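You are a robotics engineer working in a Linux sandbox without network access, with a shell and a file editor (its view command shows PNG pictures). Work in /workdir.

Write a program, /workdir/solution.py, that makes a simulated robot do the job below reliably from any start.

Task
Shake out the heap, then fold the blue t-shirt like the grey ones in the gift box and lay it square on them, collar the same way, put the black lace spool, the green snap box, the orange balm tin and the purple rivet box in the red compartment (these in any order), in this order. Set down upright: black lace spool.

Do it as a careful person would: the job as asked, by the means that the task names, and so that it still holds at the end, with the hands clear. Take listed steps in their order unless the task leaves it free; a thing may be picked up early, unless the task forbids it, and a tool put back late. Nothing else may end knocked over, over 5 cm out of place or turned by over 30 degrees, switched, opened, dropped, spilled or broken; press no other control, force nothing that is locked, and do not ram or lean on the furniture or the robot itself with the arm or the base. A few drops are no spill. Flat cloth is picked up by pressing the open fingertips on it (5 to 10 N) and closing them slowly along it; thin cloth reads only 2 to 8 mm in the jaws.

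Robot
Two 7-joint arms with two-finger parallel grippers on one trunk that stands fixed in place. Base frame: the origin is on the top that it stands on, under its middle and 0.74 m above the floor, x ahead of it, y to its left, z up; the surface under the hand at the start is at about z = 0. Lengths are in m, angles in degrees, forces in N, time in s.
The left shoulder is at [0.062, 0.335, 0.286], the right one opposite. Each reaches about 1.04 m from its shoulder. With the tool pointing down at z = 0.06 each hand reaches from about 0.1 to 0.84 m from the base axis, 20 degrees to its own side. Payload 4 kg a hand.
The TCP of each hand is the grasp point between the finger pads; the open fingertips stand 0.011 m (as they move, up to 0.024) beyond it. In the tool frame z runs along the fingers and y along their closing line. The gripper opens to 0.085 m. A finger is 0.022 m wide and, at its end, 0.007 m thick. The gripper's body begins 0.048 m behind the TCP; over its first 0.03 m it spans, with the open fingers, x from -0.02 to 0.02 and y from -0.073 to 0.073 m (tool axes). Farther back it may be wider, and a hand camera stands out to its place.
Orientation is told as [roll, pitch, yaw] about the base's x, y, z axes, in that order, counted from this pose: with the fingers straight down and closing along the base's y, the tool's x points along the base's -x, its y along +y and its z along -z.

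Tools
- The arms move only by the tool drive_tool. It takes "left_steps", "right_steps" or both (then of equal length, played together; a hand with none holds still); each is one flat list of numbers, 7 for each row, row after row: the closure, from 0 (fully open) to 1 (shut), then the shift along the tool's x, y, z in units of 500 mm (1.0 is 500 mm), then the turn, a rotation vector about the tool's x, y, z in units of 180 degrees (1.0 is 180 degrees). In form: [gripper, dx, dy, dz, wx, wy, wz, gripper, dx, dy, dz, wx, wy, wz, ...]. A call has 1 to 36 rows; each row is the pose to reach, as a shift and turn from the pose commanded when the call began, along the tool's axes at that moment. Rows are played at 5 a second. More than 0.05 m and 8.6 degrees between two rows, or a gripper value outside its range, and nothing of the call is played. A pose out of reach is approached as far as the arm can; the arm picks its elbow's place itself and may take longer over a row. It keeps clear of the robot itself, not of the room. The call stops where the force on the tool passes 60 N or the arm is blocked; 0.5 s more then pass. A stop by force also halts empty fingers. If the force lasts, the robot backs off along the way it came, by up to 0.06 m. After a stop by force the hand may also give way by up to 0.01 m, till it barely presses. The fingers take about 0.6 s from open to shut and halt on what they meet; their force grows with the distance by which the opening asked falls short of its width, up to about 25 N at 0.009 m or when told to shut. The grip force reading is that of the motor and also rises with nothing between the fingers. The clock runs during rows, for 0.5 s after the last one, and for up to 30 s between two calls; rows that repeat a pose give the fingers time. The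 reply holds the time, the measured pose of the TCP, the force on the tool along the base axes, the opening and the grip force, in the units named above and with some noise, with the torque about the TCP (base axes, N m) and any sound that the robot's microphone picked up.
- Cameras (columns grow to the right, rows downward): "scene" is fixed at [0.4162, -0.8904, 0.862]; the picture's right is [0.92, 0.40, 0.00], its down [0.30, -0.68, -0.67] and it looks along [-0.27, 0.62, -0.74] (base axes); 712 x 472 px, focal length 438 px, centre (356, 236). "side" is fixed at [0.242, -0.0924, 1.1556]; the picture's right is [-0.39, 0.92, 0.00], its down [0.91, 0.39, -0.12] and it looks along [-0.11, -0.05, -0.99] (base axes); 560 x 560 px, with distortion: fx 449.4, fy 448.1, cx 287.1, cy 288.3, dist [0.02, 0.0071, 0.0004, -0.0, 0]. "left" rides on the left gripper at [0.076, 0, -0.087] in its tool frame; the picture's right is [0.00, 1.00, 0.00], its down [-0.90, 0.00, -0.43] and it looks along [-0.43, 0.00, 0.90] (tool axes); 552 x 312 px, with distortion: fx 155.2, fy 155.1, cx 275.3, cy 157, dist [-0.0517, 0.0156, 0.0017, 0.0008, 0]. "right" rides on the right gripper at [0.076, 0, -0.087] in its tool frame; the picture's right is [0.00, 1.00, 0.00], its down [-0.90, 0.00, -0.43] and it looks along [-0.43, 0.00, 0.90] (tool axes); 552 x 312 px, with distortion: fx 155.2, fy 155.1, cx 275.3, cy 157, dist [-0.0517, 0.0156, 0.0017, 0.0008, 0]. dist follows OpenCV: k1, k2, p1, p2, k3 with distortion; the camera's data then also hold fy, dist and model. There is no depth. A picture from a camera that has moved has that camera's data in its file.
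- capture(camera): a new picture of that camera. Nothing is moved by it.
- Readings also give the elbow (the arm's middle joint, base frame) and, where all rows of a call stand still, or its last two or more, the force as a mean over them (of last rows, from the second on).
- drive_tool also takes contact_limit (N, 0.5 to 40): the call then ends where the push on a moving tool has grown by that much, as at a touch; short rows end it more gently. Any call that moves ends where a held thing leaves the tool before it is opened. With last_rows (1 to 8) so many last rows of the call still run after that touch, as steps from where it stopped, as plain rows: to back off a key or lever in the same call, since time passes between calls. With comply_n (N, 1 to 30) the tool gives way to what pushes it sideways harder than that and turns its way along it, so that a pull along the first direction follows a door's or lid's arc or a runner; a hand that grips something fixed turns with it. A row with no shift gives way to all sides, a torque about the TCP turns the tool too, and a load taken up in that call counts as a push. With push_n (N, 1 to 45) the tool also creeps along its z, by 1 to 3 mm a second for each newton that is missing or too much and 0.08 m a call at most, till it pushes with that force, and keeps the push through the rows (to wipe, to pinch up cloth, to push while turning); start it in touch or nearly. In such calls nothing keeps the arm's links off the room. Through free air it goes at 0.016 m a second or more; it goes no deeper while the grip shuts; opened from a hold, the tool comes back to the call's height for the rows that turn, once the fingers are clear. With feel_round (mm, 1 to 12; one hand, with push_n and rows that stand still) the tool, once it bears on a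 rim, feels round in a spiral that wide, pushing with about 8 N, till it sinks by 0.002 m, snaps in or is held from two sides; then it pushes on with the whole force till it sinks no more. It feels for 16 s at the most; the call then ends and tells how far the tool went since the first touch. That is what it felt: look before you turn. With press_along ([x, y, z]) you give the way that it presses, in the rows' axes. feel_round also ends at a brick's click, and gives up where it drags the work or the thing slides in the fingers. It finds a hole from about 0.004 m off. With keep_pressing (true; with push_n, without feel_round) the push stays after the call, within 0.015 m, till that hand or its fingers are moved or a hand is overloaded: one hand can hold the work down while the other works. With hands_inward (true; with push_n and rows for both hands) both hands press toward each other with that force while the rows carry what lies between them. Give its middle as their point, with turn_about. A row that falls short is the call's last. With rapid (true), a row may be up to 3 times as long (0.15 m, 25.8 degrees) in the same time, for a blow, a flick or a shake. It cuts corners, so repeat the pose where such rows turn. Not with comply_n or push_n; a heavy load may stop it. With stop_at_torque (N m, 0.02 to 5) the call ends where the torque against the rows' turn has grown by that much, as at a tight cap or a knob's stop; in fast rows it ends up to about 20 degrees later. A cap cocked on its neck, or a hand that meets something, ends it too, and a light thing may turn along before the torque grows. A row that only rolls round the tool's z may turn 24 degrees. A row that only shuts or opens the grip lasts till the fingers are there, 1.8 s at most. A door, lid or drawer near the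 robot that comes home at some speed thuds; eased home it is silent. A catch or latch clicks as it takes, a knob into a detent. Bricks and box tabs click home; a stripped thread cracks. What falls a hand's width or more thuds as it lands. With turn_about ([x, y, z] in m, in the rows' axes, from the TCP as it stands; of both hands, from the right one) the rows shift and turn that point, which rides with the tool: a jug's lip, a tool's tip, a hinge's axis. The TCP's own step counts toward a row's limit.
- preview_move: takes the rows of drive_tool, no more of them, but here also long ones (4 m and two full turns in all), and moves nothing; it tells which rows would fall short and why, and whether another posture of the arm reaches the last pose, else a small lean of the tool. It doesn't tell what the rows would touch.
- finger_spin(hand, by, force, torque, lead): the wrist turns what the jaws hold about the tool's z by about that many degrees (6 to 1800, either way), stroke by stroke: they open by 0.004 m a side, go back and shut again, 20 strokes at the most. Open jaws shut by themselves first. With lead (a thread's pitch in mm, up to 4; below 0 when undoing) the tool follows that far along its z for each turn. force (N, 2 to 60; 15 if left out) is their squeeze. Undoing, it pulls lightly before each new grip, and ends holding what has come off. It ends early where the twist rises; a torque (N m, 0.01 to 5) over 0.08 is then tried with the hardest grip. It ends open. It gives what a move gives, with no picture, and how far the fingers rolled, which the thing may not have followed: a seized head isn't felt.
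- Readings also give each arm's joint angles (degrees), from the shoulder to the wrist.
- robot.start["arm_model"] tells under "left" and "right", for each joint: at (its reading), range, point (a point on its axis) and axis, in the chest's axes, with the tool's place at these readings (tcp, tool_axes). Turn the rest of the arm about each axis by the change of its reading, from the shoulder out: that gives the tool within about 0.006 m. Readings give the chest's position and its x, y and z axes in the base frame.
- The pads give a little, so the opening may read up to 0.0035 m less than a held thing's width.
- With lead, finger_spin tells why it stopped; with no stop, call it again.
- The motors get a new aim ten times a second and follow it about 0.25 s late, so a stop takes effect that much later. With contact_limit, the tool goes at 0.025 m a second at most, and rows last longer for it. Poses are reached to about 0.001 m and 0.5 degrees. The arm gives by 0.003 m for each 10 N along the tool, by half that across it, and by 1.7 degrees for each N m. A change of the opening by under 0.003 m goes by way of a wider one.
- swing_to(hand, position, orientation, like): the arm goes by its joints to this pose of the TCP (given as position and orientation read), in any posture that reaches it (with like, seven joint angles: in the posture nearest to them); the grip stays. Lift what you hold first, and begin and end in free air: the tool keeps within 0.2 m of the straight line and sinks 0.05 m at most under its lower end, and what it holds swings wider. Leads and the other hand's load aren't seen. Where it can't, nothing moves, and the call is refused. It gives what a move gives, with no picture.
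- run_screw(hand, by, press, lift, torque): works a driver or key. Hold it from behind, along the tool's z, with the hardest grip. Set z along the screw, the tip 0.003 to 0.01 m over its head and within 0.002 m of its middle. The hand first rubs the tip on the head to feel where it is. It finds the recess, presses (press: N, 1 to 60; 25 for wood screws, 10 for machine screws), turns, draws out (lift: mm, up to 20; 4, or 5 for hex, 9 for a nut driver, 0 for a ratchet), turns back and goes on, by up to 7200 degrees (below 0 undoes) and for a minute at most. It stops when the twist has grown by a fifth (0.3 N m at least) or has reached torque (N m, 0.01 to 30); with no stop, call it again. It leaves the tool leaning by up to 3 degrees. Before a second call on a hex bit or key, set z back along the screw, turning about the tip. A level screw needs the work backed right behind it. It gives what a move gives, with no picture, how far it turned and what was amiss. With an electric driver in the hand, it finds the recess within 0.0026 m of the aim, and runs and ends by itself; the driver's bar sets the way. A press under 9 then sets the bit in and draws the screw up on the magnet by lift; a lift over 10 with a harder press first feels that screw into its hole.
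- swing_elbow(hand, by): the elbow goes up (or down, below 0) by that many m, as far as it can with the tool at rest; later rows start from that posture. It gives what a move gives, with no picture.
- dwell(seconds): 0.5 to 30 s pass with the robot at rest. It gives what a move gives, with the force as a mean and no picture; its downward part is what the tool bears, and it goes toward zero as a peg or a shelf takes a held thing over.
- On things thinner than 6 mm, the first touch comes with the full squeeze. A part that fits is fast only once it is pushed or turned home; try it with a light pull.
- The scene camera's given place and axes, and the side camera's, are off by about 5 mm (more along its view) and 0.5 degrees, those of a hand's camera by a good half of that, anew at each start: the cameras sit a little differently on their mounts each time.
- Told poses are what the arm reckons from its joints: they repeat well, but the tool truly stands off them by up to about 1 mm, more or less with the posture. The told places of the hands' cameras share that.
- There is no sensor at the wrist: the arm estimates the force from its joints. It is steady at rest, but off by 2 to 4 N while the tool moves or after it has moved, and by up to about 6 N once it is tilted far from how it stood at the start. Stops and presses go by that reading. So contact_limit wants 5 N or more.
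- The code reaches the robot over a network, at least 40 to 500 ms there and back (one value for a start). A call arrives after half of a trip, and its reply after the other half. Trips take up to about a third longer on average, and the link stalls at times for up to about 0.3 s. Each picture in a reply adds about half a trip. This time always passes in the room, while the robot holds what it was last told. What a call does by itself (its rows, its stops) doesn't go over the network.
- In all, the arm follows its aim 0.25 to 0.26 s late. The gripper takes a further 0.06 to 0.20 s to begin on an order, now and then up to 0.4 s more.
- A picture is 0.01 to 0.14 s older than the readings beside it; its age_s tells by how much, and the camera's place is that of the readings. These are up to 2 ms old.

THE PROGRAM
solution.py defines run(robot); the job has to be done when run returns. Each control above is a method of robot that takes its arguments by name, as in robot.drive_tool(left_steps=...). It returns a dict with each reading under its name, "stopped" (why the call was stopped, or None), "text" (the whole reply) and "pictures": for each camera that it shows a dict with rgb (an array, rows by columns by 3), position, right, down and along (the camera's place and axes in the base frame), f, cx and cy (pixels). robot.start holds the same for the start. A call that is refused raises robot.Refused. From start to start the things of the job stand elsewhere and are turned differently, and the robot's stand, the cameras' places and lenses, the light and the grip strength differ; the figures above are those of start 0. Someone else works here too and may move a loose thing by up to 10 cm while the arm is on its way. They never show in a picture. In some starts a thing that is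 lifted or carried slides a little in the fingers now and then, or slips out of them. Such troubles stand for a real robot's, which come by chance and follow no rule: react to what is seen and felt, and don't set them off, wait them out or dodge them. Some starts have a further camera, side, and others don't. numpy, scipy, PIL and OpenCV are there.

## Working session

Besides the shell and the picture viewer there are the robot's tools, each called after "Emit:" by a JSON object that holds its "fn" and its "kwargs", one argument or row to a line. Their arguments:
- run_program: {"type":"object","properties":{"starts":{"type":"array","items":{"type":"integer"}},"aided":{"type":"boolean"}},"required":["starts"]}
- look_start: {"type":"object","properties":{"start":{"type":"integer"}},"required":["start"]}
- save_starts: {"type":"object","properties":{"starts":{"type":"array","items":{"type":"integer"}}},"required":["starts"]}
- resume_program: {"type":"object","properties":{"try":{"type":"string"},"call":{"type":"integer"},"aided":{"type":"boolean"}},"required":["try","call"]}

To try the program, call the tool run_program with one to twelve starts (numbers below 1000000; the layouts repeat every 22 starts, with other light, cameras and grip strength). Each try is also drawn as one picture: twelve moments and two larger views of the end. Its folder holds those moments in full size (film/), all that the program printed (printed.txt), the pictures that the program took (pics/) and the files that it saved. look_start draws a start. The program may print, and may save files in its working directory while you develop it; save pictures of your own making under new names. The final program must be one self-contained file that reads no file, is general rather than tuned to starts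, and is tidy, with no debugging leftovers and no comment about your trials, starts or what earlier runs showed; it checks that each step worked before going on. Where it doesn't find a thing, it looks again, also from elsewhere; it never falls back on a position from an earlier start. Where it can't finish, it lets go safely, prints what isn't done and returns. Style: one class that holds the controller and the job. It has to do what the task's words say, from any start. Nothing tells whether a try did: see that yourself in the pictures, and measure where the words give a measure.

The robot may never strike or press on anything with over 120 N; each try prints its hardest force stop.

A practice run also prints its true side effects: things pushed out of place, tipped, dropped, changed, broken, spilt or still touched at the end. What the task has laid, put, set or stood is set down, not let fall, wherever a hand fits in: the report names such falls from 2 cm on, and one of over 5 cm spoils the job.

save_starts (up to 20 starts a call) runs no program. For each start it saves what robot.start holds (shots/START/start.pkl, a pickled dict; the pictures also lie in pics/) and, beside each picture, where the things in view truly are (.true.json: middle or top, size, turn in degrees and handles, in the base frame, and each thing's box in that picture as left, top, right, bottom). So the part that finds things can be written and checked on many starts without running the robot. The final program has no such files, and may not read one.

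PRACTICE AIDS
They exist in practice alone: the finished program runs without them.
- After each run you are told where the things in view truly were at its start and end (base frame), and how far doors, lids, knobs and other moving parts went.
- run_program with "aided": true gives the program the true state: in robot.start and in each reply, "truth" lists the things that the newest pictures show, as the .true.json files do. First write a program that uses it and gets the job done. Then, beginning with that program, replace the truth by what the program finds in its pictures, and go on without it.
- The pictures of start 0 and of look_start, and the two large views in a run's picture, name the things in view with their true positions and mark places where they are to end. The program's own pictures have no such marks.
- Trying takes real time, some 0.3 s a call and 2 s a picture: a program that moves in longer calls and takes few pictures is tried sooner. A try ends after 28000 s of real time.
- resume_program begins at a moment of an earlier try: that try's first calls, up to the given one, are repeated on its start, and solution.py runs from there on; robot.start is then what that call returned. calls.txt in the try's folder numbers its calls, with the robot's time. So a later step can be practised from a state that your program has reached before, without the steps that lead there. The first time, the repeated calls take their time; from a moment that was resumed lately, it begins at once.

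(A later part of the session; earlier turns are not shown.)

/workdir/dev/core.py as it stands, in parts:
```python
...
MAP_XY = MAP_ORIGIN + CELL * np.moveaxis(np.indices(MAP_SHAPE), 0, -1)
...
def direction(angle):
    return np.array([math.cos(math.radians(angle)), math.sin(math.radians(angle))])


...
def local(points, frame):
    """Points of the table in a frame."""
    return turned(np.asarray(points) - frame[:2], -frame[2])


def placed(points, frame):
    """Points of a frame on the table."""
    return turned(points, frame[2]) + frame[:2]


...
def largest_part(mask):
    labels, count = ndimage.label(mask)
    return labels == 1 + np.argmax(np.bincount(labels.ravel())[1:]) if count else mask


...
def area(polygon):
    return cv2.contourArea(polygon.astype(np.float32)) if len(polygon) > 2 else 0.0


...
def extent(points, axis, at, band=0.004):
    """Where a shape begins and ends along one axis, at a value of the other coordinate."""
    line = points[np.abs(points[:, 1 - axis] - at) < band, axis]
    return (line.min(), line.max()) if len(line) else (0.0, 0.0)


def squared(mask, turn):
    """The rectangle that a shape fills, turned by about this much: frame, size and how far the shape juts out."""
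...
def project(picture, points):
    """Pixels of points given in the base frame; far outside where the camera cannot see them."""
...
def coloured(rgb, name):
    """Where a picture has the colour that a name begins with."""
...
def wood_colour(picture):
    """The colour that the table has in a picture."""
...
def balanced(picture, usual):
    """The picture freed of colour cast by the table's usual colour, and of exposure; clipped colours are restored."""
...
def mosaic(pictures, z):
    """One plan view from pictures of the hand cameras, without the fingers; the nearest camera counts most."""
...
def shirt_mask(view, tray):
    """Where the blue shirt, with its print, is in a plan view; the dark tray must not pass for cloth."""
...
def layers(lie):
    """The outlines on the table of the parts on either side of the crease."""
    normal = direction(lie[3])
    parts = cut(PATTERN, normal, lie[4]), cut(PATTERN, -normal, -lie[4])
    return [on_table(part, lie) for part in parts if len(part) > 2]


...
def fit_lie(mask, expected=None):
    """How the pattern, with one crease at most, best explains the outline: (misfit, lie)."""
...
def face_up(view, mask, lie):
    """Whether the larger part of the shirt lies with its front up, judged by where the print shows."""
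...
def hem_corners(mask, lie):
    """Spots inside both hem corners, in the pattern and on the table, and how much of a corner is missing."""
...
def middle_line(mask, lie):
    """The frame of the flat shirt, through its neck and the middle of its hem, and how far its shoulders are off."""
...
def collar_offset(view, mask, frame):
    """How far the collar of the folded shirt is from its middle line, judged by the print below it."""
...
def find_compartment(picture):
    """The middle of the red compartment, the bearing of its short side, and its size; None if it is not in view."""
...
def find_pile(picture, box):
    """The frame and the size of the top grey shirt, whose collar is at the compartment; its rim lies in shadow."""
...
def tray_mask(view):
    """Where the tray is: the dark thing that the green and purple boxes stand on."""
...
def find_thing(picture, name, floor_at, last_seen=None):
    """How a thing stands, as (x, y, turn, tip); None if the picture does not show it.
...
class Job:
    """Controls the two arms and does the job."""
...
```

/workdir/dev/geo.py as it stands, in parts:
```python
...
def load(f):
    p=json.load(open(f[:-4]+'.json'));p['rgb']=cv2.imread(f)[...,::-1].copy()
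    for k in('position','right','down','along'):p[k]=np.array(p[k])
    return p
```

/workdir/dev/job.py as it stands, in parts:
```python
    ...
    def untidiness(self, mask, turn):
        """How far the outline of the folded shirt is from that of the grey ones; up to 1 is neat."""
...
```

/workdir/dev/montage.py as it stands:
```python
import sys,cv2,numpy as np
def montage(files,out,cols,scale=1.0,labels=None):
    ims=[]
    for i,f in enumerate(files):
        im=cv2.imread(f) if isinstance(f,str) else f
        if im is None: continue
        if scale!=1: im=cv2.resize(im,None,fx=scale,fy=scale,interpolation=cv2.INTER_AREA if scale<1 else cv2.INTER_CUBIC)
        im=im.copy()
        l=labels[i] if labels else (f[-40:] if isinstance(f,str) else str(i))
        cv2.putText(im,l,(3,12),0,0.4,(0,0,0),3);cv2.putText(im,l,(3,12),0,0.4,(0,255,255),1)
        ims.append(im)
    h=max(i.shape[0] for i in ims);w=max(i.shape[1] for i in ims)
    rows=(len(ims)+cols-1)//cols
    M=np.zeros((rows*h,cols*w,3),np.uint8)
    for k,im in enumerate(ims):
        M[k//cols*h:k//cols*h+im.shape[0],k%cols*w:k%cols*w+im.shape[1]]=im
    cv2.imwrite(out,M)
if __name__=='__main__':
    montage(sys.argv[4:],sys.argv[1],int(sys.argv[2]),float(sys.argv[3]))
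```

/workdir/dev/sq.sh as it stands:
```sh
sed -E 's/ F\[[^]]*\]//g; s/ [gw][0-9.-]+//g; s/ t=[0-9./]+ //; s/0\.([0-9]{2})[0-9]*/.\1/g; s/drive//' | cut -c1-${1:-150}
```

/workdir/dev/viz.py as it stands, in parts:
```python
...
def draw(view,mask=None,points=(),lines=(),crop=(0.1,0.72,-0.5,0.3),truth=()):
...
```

View /workdir/runs/016_start99/film.png

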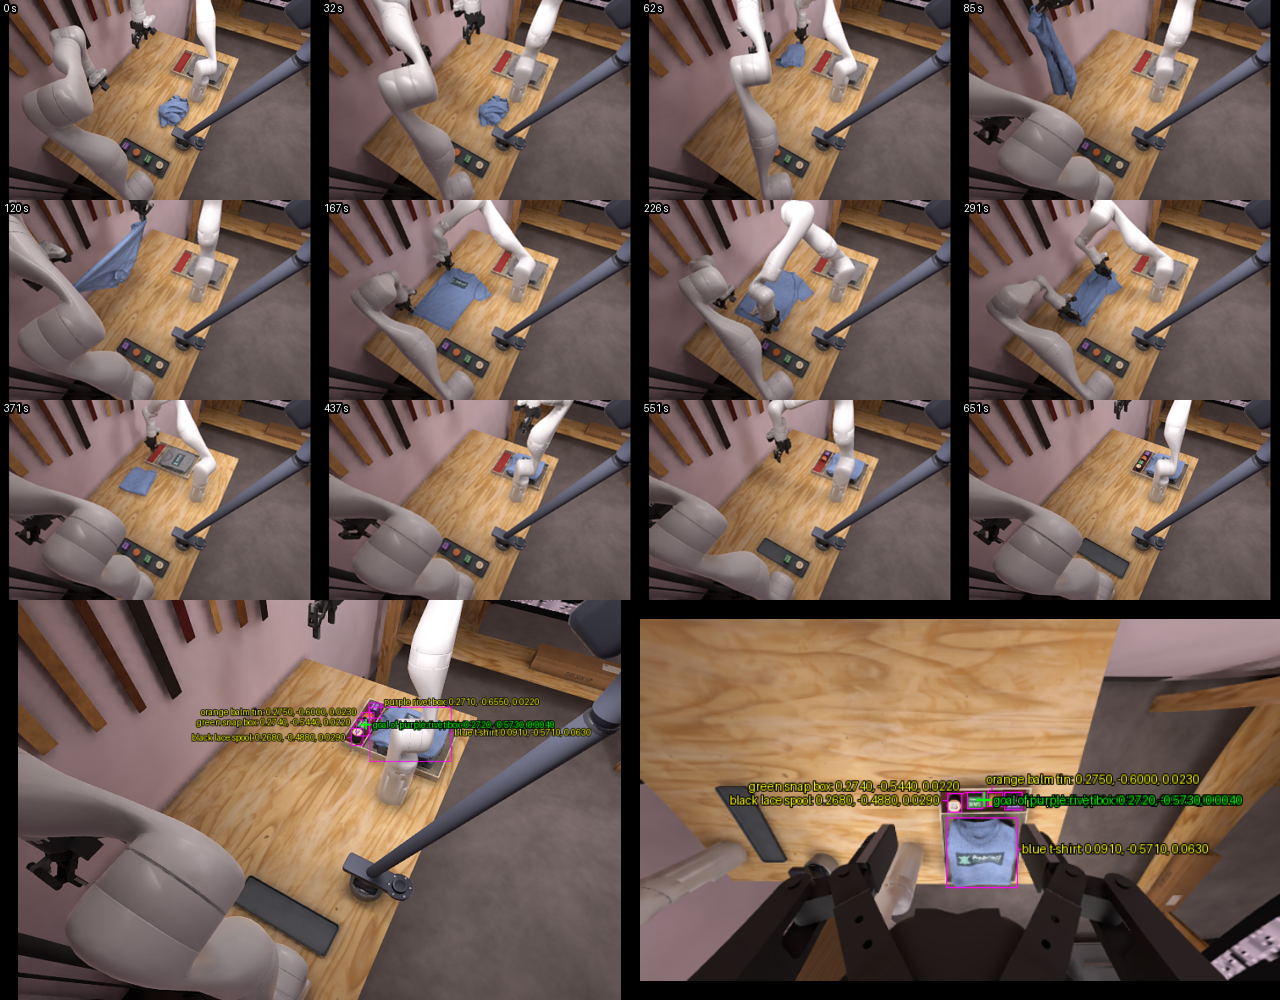

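```bash
cd /workdir/dev; cat > ends_016.txt <<'E'
90 .296 -.616 -108 .114 -.568 .226 -.61
91 .303 -.552 -94 .124 -.544 .251 -.553
92 .306 -.579 -87 .124 -.591 .255 -.589
93 .286 -.593 -95 .095 -.582 .214 -.595
94 .313 -.612 -103 .13 -.57 .252 -.593
95 .285 -.581 -98 .104 -.56 .227 -.572
96 .277 -.575 -96 .085 -.553 .215 -.572
97 .306 -.542 -79 .12 -.585 .244 -.558
98 .306 -.549 -76 .121 -.598 .239 -.55
99 .272 -.573 -89 .091 -.571 .21 -.553
100 .317 -.538 -78 .119 -.59 .238 -.577
101 .303 -.572 -95 .116 -.556 .245 -.571
E
cat > t57.py <<'E'
import sys
from viz import *
from scipy import ndimage
ims=[];lab=[]
for l in open(f'ends_{sys.argv[1]}.txt'):
    s,*v=l.split();v=np.array(v,float);d=f'../runs/{sys.argv[1]}_start{s}'
    F=sorted(glob.glob(d+'/pics/*_right.png'),key=lambda f:int(f.split('/')[-1].split('_')[0]));F=[f for f in F if '/000' not in f]
    us=C.wood_colour(load(F[0]));p={**load(F[-1]),'opening':0.085};b=C.balanced(p,us)
    pile=np.array([*(v[:2]-0.183*C.direction(v[2]+90)),v[2]+90]);G=np.array([0.244,0.215])
    view=C.mosaic([b],0.064);mask=ndimage.binary_fill_holes(C.largest_part(ndimage.binary_opening(C.coloured(view,'blue'))))
    f,size,jut=C.squared(mask,pile[2]);c=C.local(C.MAP_XY[mask],f)
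    sd=np.abs([C.extent(c,1,u) for u in np.linspace(-.45,.45,41)*size[0]]);bul=(sd-np.median(sd,0)).max()
    edges=np.abs(C.local(C.placed(C.RECTANGLE*size,f),pile)-C.RECTANGLE*G).max()
    mm=lambda x:np.round(np.array(x)*1000).astype(int)
    print(s,'size-grey',mm(size-G),'edges',mm(edges),'jut',mm(jut),'bulge',mm(bul),'turn',round(f[2]-pile[2],1),'| true mid',mm(C.local(v[3:5],pile)),'neck',mm(C.local(v[5:7],pile)),'neck off own line',mm(C.local(v[5:7],[*v[3:5],f[2]])[1]))
    im=draw(view,None,[],[C.placed(C.RECTANGLE*G,pile)],(pile[0]-0.16,pile[0]+0.25,pile[1]-0.17,pile[1]+0.17));ims.append(im);lab.append(s)
montage(ims,'m1.png',4,1.0,lab)
E
python3 t57.py 016
```

```text
90 size-grey [-11   4] edges 16 jut 8 bulge 7 turn -2.5 | true mid [ -5 -11] neck [115 -16] neck off own line 0
91 size-grey [ -4 -11] edges 20 jut 8 bulge 5 turn -1.5 | true mid [ 4 -5] neck [131  -5] neck off own line 3
92 size-grey [ 5 -3] edges 15 jut 8 bulge 6 turn -1.0 | true mid [ 1 -2] neck [132  -7] neck off own line -3
93 size-grey [-17 -17] edges 21 jut 7 bulge 5 turn 0.5 | true mid [-8 -6] neck [111  -8] neck off own line -4
94 size-grey [-6 -6] edges 10 jut 9 bulge 8 turn 2.0 | true mid [-5  0] neck [119   5] neck off own line 1
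95 size-grey [ -9 -19] edges 15 jut 6 bulge 5 turn 0.5 | true mid [ 1 -4] neck [124   1] neck off own line 4
96 size-grey [  0 -10] edges 11 jut 9 bulge 4 turn -1.5 | true mid [-10   2] neck [121  -3] neck off own line -2
97 size-grey [-1 -7] edges 12 jut 9 bulge 5 turn -1.0 | true mid [-8 -7] neck [119  -4] neck off own line 5
98 size-grey [-16  -4] edges 14 jut 11 bulge 4 turn 1.0 | true mid [-8 -3] neck [118  15] neck off own line 16
99 size-grey [ -9 -15] edges 18 jut 8 bulge 3 turn 1.0 | true mid [2 5] neck [121  21] neck off own line 14
100 size-grey [-20 -21] edges 34 jut 8 bulge 12 turn -3.0 | true mid [-21 -10] neck [ 98 -22] neck off own line -6
101 size-grey [0 2] edges 13 jut 9 bulge 3 turn -4.0 | true mid [-5  0] neck [125  -4] neck off own line 5
```

View /workdir/dev/m1.png

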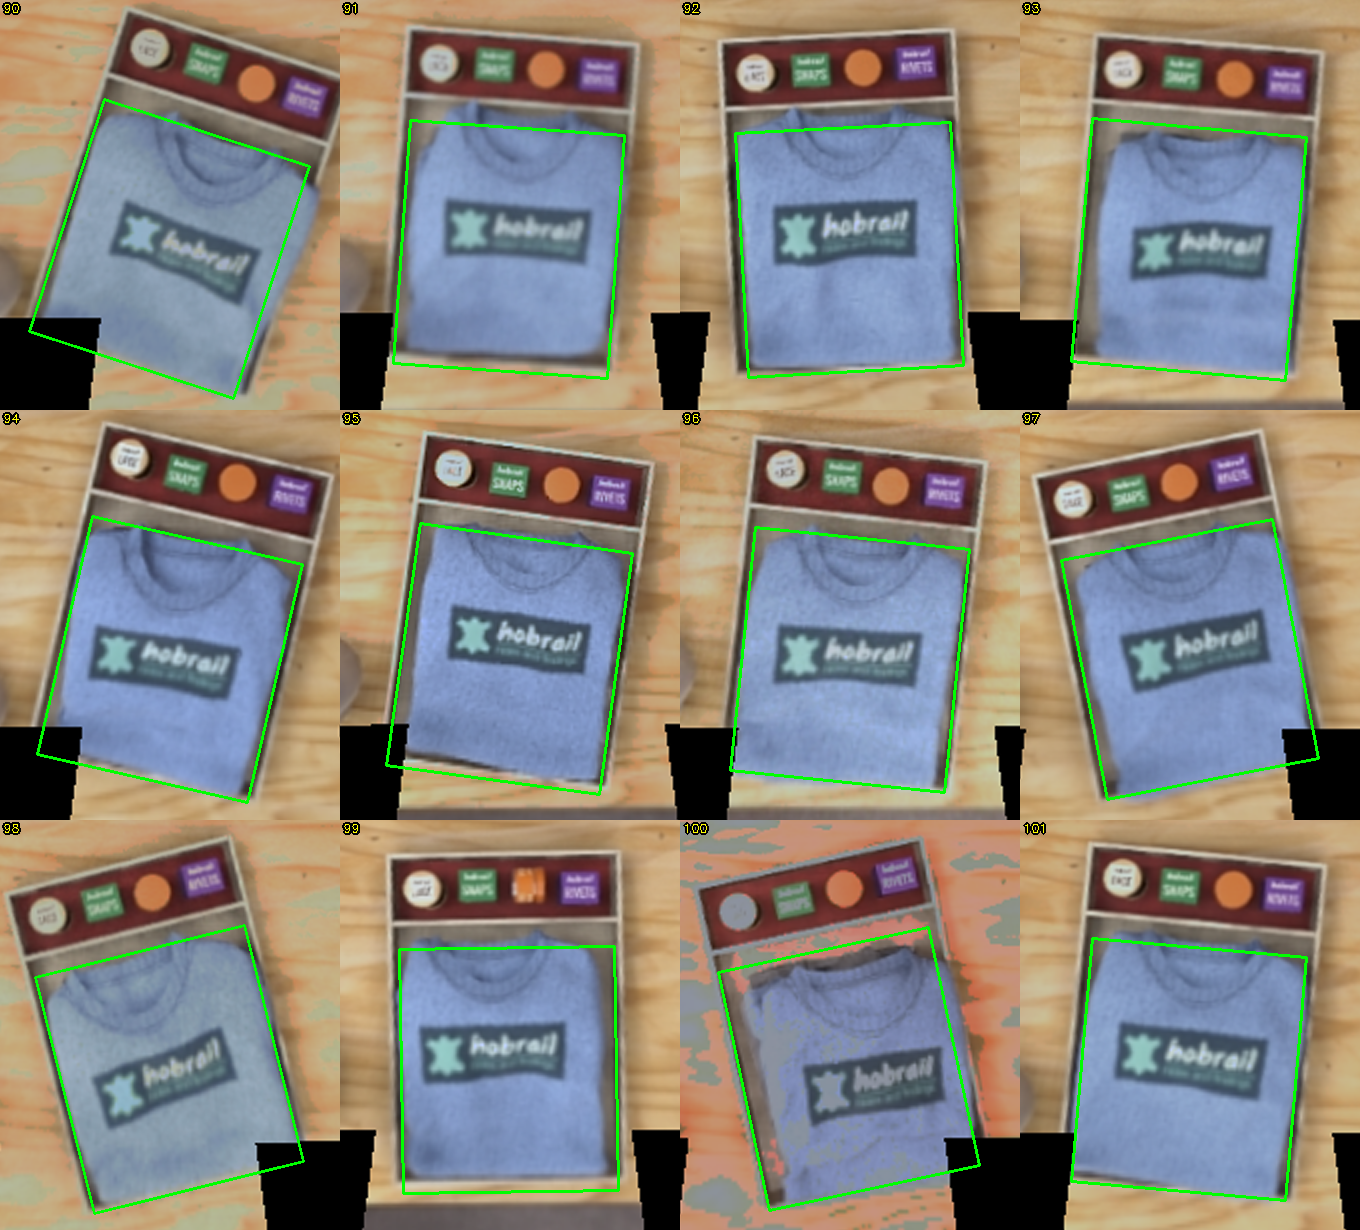

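```bash
cd /workdir/dev; cat > t58.py <<'E'
import sys,json,types
from viz import *
from scipy import ndimage
def pics(d,cam='*'):
    F=sorted(glob.glob(d+f'/pics/*_{cam}.png'),key=num);return [f for f in F if num(f)]
num=lambda f:int(f.split('/')[-1].split('_')[0])
L=lambda f:{**load(f),'opening':0.085}
if __name__=='__main__':
  ims=[];lab=[]
  for s in sys.argv[2:]:
    d=f'../runs/{sys.argv[1]}_start{s}';F=pics(d,'right');us=C.wood_colour(L(F[0]));print(s,us)
    for f in F:
        pos=json.load(open(f[:-3]+'json'))['position']
        if pos[1]>-0.45 or pos[2]<0.37: continue
        p=L(f);b=C.balanced(p,us);blue=C.coloured(C.mosaic([b],0.067),'blue')&(C.MAP_XY[...,1]<-0.43)
        if pos[2]>0.42 and blue.sum()<3000:
            box,bs=C.find_compartment(b);pile,ps=C.find_pile(b,box);print(num(f),'box',box.round(3),bs.round(3),'pile',C.local(pile[:2],box).round(3),round(pile[2]-box[2],1),ps.round(3))
            if box[0]>0.45: ims.append(draw(C.mosaic([p],0.042),None,[],[C.placed(C.RECTANGLE*ps,pile)],(0.16,0.56,-0.72,-0.4)));lab.append(f'{s} {num(f)}')
        elif pos[2]<0.42:
            v=C.mosaic([b],0.067);mask=ndimage.binary_fill_holes(C.largest_part(ndimage.binary_opening(C.coloured(v,'blue'))));fr,size,jut=C.squared(mask,pile[2])
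            eo=np.abs(C.local(C.placed(C.RECTANGLE*size,fr),pile)-C.RECTANGLE*ps).max()
            print(num(f),'JUDGE',C.local(fr[:2],pile).round(3),round(fr[2]-pile[2],1),size.round(3),'untidy %.2f edges %.2f collar %.2f'%(C.Job.untidiness(types.SimpleNamespace(pile_size=ps),mask,pile[2]) if hasattr(C.Job,'untidiness') else -1,eo/0.024,C.collar_offset(v,mask,fr)/0.024))
            ims.append(draw(C.mosaic([p],0.067),mask,[],[C.placed(C.RECTANGLE*ps,pile)],(0.16,0.56,-0.72,-0.4)));lab.append(f'{s} {num(f)}')
  montage(ims,'m1.png',4,0.9,lab)
E
sed -i 's/^from scipy import ndimage$/from scipy import ndimage\nsys.path.insert(0,"..");import solution as C/' t58.py; python3 t58.py 016 100 | sh sq.sh
```

```text
100 [251.99219 195.73047 125.25   ]
11 box [ .31 -.54 12.225] [.06 .24] pile [-.17  .00] -0.5 [.24 .20]
267 box [ .31 -.54 12.836] [.06 .24] pile [-.18   .00] 0.0 [.23 .20]
276 box [ 0.5   -.56  0.   ] [.06 .24] pile [-.18  0.   ] 0.0 [.23  .20]
288 JUDGE [-.00 -.01] -2.0 [.22 .18] untidy .90 edges 1.16 collar .14
299 box [ .49 -.56  0.   ] [.06 .24] pile [-.17 -0.   ] 0.0 [.23 .20]
301 box [ .49 -.56   0.   ] [.06 .24] pile [-.17 -.00] 0.0 [.23 .20]
310 box [ .31 -.54 12.758] [.06 .24] pile [-.18   .00] 0.0 [.23 .20]
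667 box [ .31 -.54 12.339] [.06 .24] pile [-.18  0.  ] 0.5 [.23 .20]
676 box [ .50 -.56  0.   ] [.06 .24] pile [-.18  0.   ] 0.0 [.23 .20]
687 JUDGE [-.01 -.01] -1.0 [.22 .19] untidy .44 edges .85 collar .34
```

View /workdir/dev/m1.png

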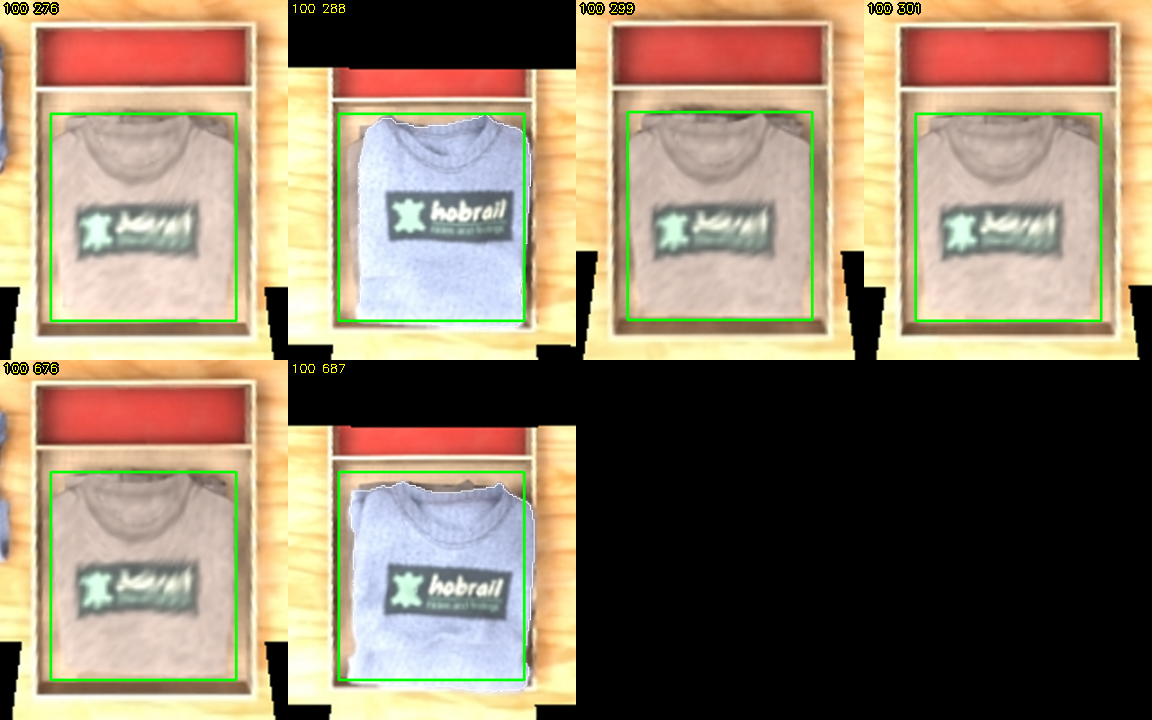

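```bash
cd /workdir/dev; cat > t59.py <<'E'
from t58 import *
from multiprocessing import Pool
d=f'../runs/{sys.argv[1]}_start{sys.argv[2]}';F=pics(d)
P=[(a,b) for a,b in zip(F,F[1:]) if 'left' in a and 'right' in b and np.linalg.norm(np.array(json.load(open(a[:-3]+'json'))['position'][:2])-(0.516,0.02))<0.02]
us=[C.wood_colour(L(f)) for f in P[0]];V=lambda pr,z:C.mosaic([C.balanced(L(f),u) for f,u in zip(pr,us)],z)
tray=C.tray_mask(V(P[0],0.008))
def one(pr):
    v=V(pr,0.004);m=C.shirt_mask(v,tray);o=m.sum()*4e-6/C.area(C.PATTERN);t=f'{num(pr[1])} o{o:.2f}';ls=[]
    if o>0.6:
        mf,lie=C.fit_lie(m,C.FLAT if o>0.85 else None);ls=C.layers(lie);t+=f' f{mf:.2f} m{C.hem_corners(m,lie)[1]:.3f} s{1000*C.middle_line(m,lie)[1]:.0f} {"U" if C.face_up(v,m,lie) else "D"}'
    return draw(v,m,[],ls,(0.1,0.72,-0.5,0.25)),t.replace('0.','.')
a,b=map(int,sys.argv[3:5])
with Pool(2) as p: R=p.map(one,P[a:b])
print(len(P));montage([r[0] for r in R],'m1.png',7,0.3,[r[1] for r in R])
E
python3 t59.py 016 98 0 49
```

```text
36
```

View /workdir/dev/m1.png

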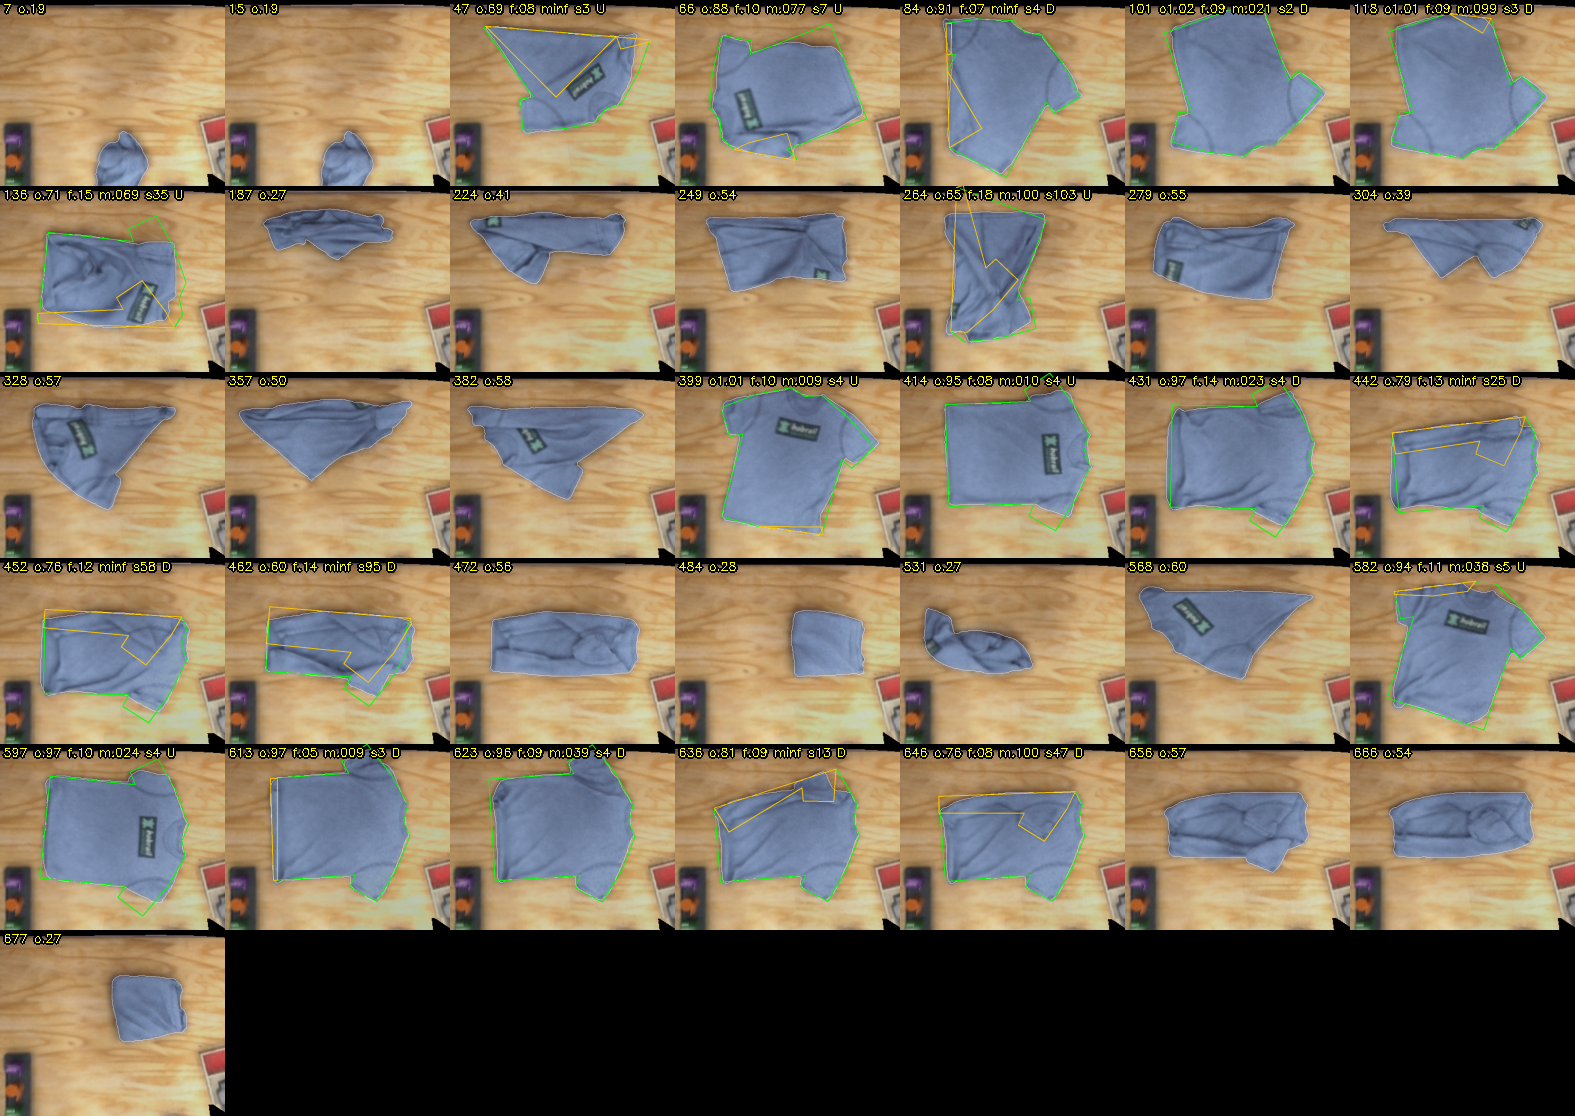

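```bash
cd /workdir/dev; cat > t60.py <<'E'
from t58 import *
from multiprocessing import Pool
d=f'../runs/{sys.argv[1]}_start{sys.argv[2]}';F=pics(d,'right');us=C.wood_colour(L(F[0]))
def one(f):
    p=L(f);b=C.balanced(p,us);t=f'{num(f)} {p["position"].round(2)} {C.wood_colour(p).round()}'
    if p['position'][2]<0.37:
        for n in C.THINGS:
            sc=[];o=C.fit_thing
            def ft(*a): x=o(*a);sc.append(x);return x
            C.fit_thing=ft;C.find_thing(b,n,lambda xy:0.004);C.fit_thing=o
            if sc: s,x=max(sc,key=lambda a:a[0]);t+=f' {n[0]}{s:.2f}({x[0]:.2f},{x[1]:.2f},{x[3]:.0f})'*(s>0.45)
    return t,np.hstack([p['rgb'],np.clip(b['rgb'],0,255).astype(np.uint8)])[...,::-1]
with Pool(2) as p: R=p.map(one,[f for f in F if num(f)>int(sys.argv[3])])
for r in R: print(r[0])
montage([r[1] for r in R[-4:]],'m1.png',1,1.0)
E
python3 t60.py 016 100 690 | sh sq.sh
```

```text
multiprocessing.pool.RemoteTraceback: 
"""
Traceback (most recent call last):
  File "/workdir/dev/t60.py", line 11, in one
    if sc: s,x=max(sc,key=lambda a:a[0]);t+=f' {n[0]}{s:.2f}({x[0]:.2f},{x[1]:.2f},{x[3]:.0f})'*(s>0.45)
                                            ~~~~~~~~~~~~~~~~~~~~~~~~~~~~~~~~~~~~~~~~~~~~~~~~~~~^^~~~~~~~
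TypeError: can't multiply sequence by non-int of type 'numpy.bool'
"""

The above exception was the direct cause of the following exception:

Traceback (most recent call last):
  File "/workdir/dev/t60.py", line 13, in <module>
    with Pool(2) as p: R=p.map(one,[f for f in F if num(f)>int(sys.argv[3])])
                         ~~~~~^^^^^^^^^^^^^^^^^^^^^^^^^^^^^^^^^^^^^^^^^^^^^^^
TypeError: can't multiply sequence by non-int of type 'numpy.bool'
```

View /workdir/dev/m1.png

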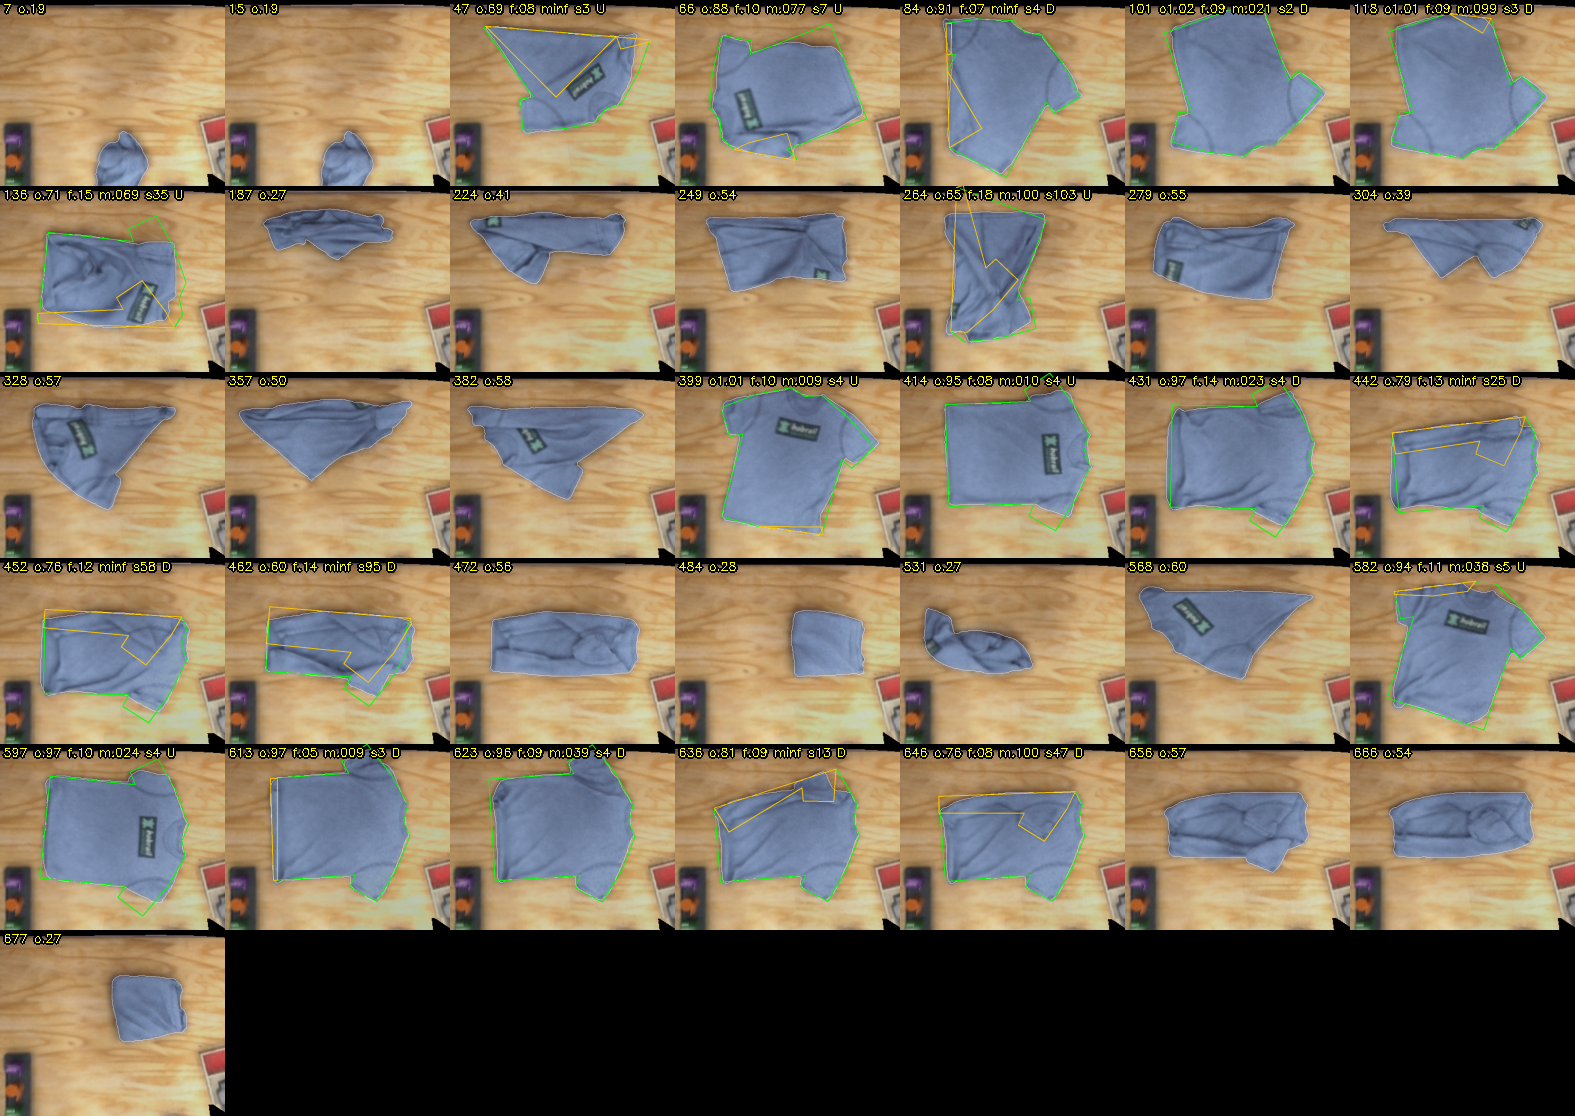

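```bash
cd /workdir/dev; sed -i 's/\*(s>0.45)/*int(s>0.45)/; s/R\[-4:\]/R[-2:]/' t60.py; python3 t60.py 016 100 690 | sh sq.sh
```

```text
697 [ .28 -.54  .43] [254. 236. 165.]
701 [.27 .15 .31] [245. 185. 124.] p.88(.27,.18,0) o.91(.20,.18,0)(.12,.18,0) b.89(.06,.18,0)
703 [.35 .18 .19] [233. 175. 115.] p.97(.27,.18,0) o.81(.20,.18,90)(.12,.18,0)
710 [ .59 -.32  .32] [251. 189. 121.] p.76(.44,-.14,0)
712 [ .52 -.14  .19] [243. 176. 111.] p.83(.45,-.14,0) o.63(.59,-.06,0)
720 [ .59 -.37  .32] [253. 194. 124.] p.75(.45,-.24,0)
722 [ .52 -.23  .19] [224. 165. 105.] p.83(.45,-.24,0)
724 [ .53 -.22  .19] [239. 178. 111.] p.83(.45,-.24,0)
734 [ .28 -.54  .44] [254. 230. 159.]
736 [ .48 -.62  .32] [254. 223. 150.] p.81(.33,-.63,0) o.80(.58,-.33,90) b.64(.25,-.67,90)
741 [.34 .15 .32] [249. 190. 127.] o.87(.20,.18,0)(.13,.18,0) b.86(.06,.18,0)
743 [.28 .18 .19] [242. 179. 114.] o.88(.20,.18,0)(.13,.18,0) b.88(.06,.18,0)
750 [ .59 -0.4   .32] [252. 191. 123.] o.58(.46,-.25,90)
752 [ .53 -0.4   .23] [253. 202. 127.] p.48(.31,-.65,0) b.87(.22,-.50,0)
754 [ .64 -0.4   0.3 ] [253. 198. 128.]
757 [.27 .15 .32] [254. 207. 138.] o.46(.23,.11,0)(.13,.18,0) b.84(.06,.18,0)
759 [.57 .05 .32] [242. 178. 114.] o.52(.47,-.22,90)(.13,.18,0)
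761 [ .57 -0.3   .32] [253. 198. 126.] p.77(.33,-.63,0)
763 [ .52 -0.6   .32] [254. 225. 151.] p.79(.33,-.63,0) o.79(.46,-.28,90) b.77(.26,-.66,90)
765 [ .28 -.75  .19] [223. 179. 141.] p.87(.33,-.63,0) b.50(.28,-.68,0)
767 [ .35 -.74  .32] [254. 246. 174.] p.89(.33,-.63,0) o.64(-.08,-.60,0)
769 [-.01 -0.6   .19] [255. 237. 162.] o.51(-.01,-.38,0)
771 [ .25 -0.6   .32] [254. 247. 176.] p.91(.33,-.63,0) o.58(-.04,-.70,90)
773 [ .25 -0.6   .23] [253. 212. 156.] p.96(.34,-.63,0)
775 [ .25 -0.6   0.3 ] [254. 231. 164.] p.92(.34,-.63,0) o.45(.36,-.76,0)
781 [.27 .15 .32] [251. 195. 131.](.13,.18,0) b.88(.06,.18,0)
783 [.57 .05 .32] [248. 183. 117.] o.48(.47,-.21,90)(.13,.18,0)
785 [ .57 -0.3   .32] [253. 196. 125.] p.77(.33,-.63,0) o.89(.46,-.24,0)
787 [ .54 -.24  .19] [243. 175. 109.] o.73(.46,-.24,0)
797 [ .28 -.54  .44] [254. 229. 159.]
799 [ .46 -.57  .32] [254. 223. 151.] p.83(.33,-.63,0) o.92(.32,-.57,0) b.66(.25,-.66,90)
802 [.27 .15 .32] [244. 183. 119.](.13,.18,0) b.87(.06,.18,0)
804 [.22 .19 .18] [250. 188. 119.] o.59(.15,.28,0)(.13,.18,0) b.94(.05,.18,0)
814 [ .28 -.54  .44] [254. 234. 162.]
816 [ .45 -.52  .32] [254. 228. 154.] p.86(.33,-.63,0) o.93(.32,-.57,0)(.30,-.52,0)
821 [.25 .15 .32] [253. 202. 136.] o.49(.15,.25,90) b.87(.06,.18,0)
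823 [.16 .18 .16] [224. 167. 107.] b.89(.05,.18,0)
834 [ .28 -.54  .44] [254. 241. 168.]
836 [ .44 -.46  .32] [254. 226. 153.] p.85(.34,-.63,0) o.92(.32,-.57,0)(.31,-.52,0) b.89(.30,-.46,0)
838 [ .28 -.54  .44] [254. 217. 150.]
840 [ .47 -.63  .32] [254. 233. 158.] p.82(.33,-.63,0) o.84(.32,-.57,0)(.30,-.51,0) b.95(.30,-.46,0)
842 [ .46 -.57  .32] [254. 226. 153.] p.83(.33,-.63,0) o.91(.32,-.57,0)(.30,-.52,0) b.86(.30,-.46,0)
844 [ .44 -.52  .32] [254. 220. 148.] p.88(.33,-.63,0) o.93(.32,-.57,0)(.31,-.52,0) b.93(.30,-.46,0)
846 [ .44 -.46  .32] [254. 229. 154.] p.85(.34,-.63,0) o.51(.49,-.78,90)(.31,-.52,0) b.88(.30,-.46,0)
848 [ .27 -.54  .44] [254. 252. 179.]
```

```bash
cd /workdir/dev; cat > t61.py <<'E'
from t58 import *
import core as K
d='../runs/016_start100';F=pics(d,'right');us=K.wood_colour(L(F[0]));ims=[]
for n in (750,752,754,761,785,787):
    p=L(f'{d}/pics/{n}_right.png');b=K.balanced(p,us);u,v=K.project(p,[0.46,-0.24,0.034]).round().astype(int)
    print(n,np.median(p['rgb'][v-4:v+5,u-4:u+5].reshape(-1,3),0),'around',np.median(p['rgb'][max(v-40,0):v+40,max(u-40,0):u+40].reshape(-1,3),0))
    im=np.clip(b['rgb'],0,255).astype(np.uint8);m=im.copy();m[K.coloured(b['rgb'],'orange')]=(0,0,255)
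    ims.append(np.vstack([cv2.getRectSubPix(x,(240,160),(float(u),float(v))) for x in (p['rgb'],im,m)]))
cv2.imwrite('m1.png',np.hstack(ims)[...,::-1])
E
python3 t61.py
```

```text
750 [255. 197. 144.] around [255. 224. 156.]
752 [255. 199. 131.] around [255. 240. 164.]
754 [255. 176. 100.] around [255. 227. 155.]
761 [255. 166.  94.] around [255. 222. 152.]
785 [255. 146.  82.] around [255. 206. 137.]
787 [226. 120.  67.] around [234. 161. 104.]
```

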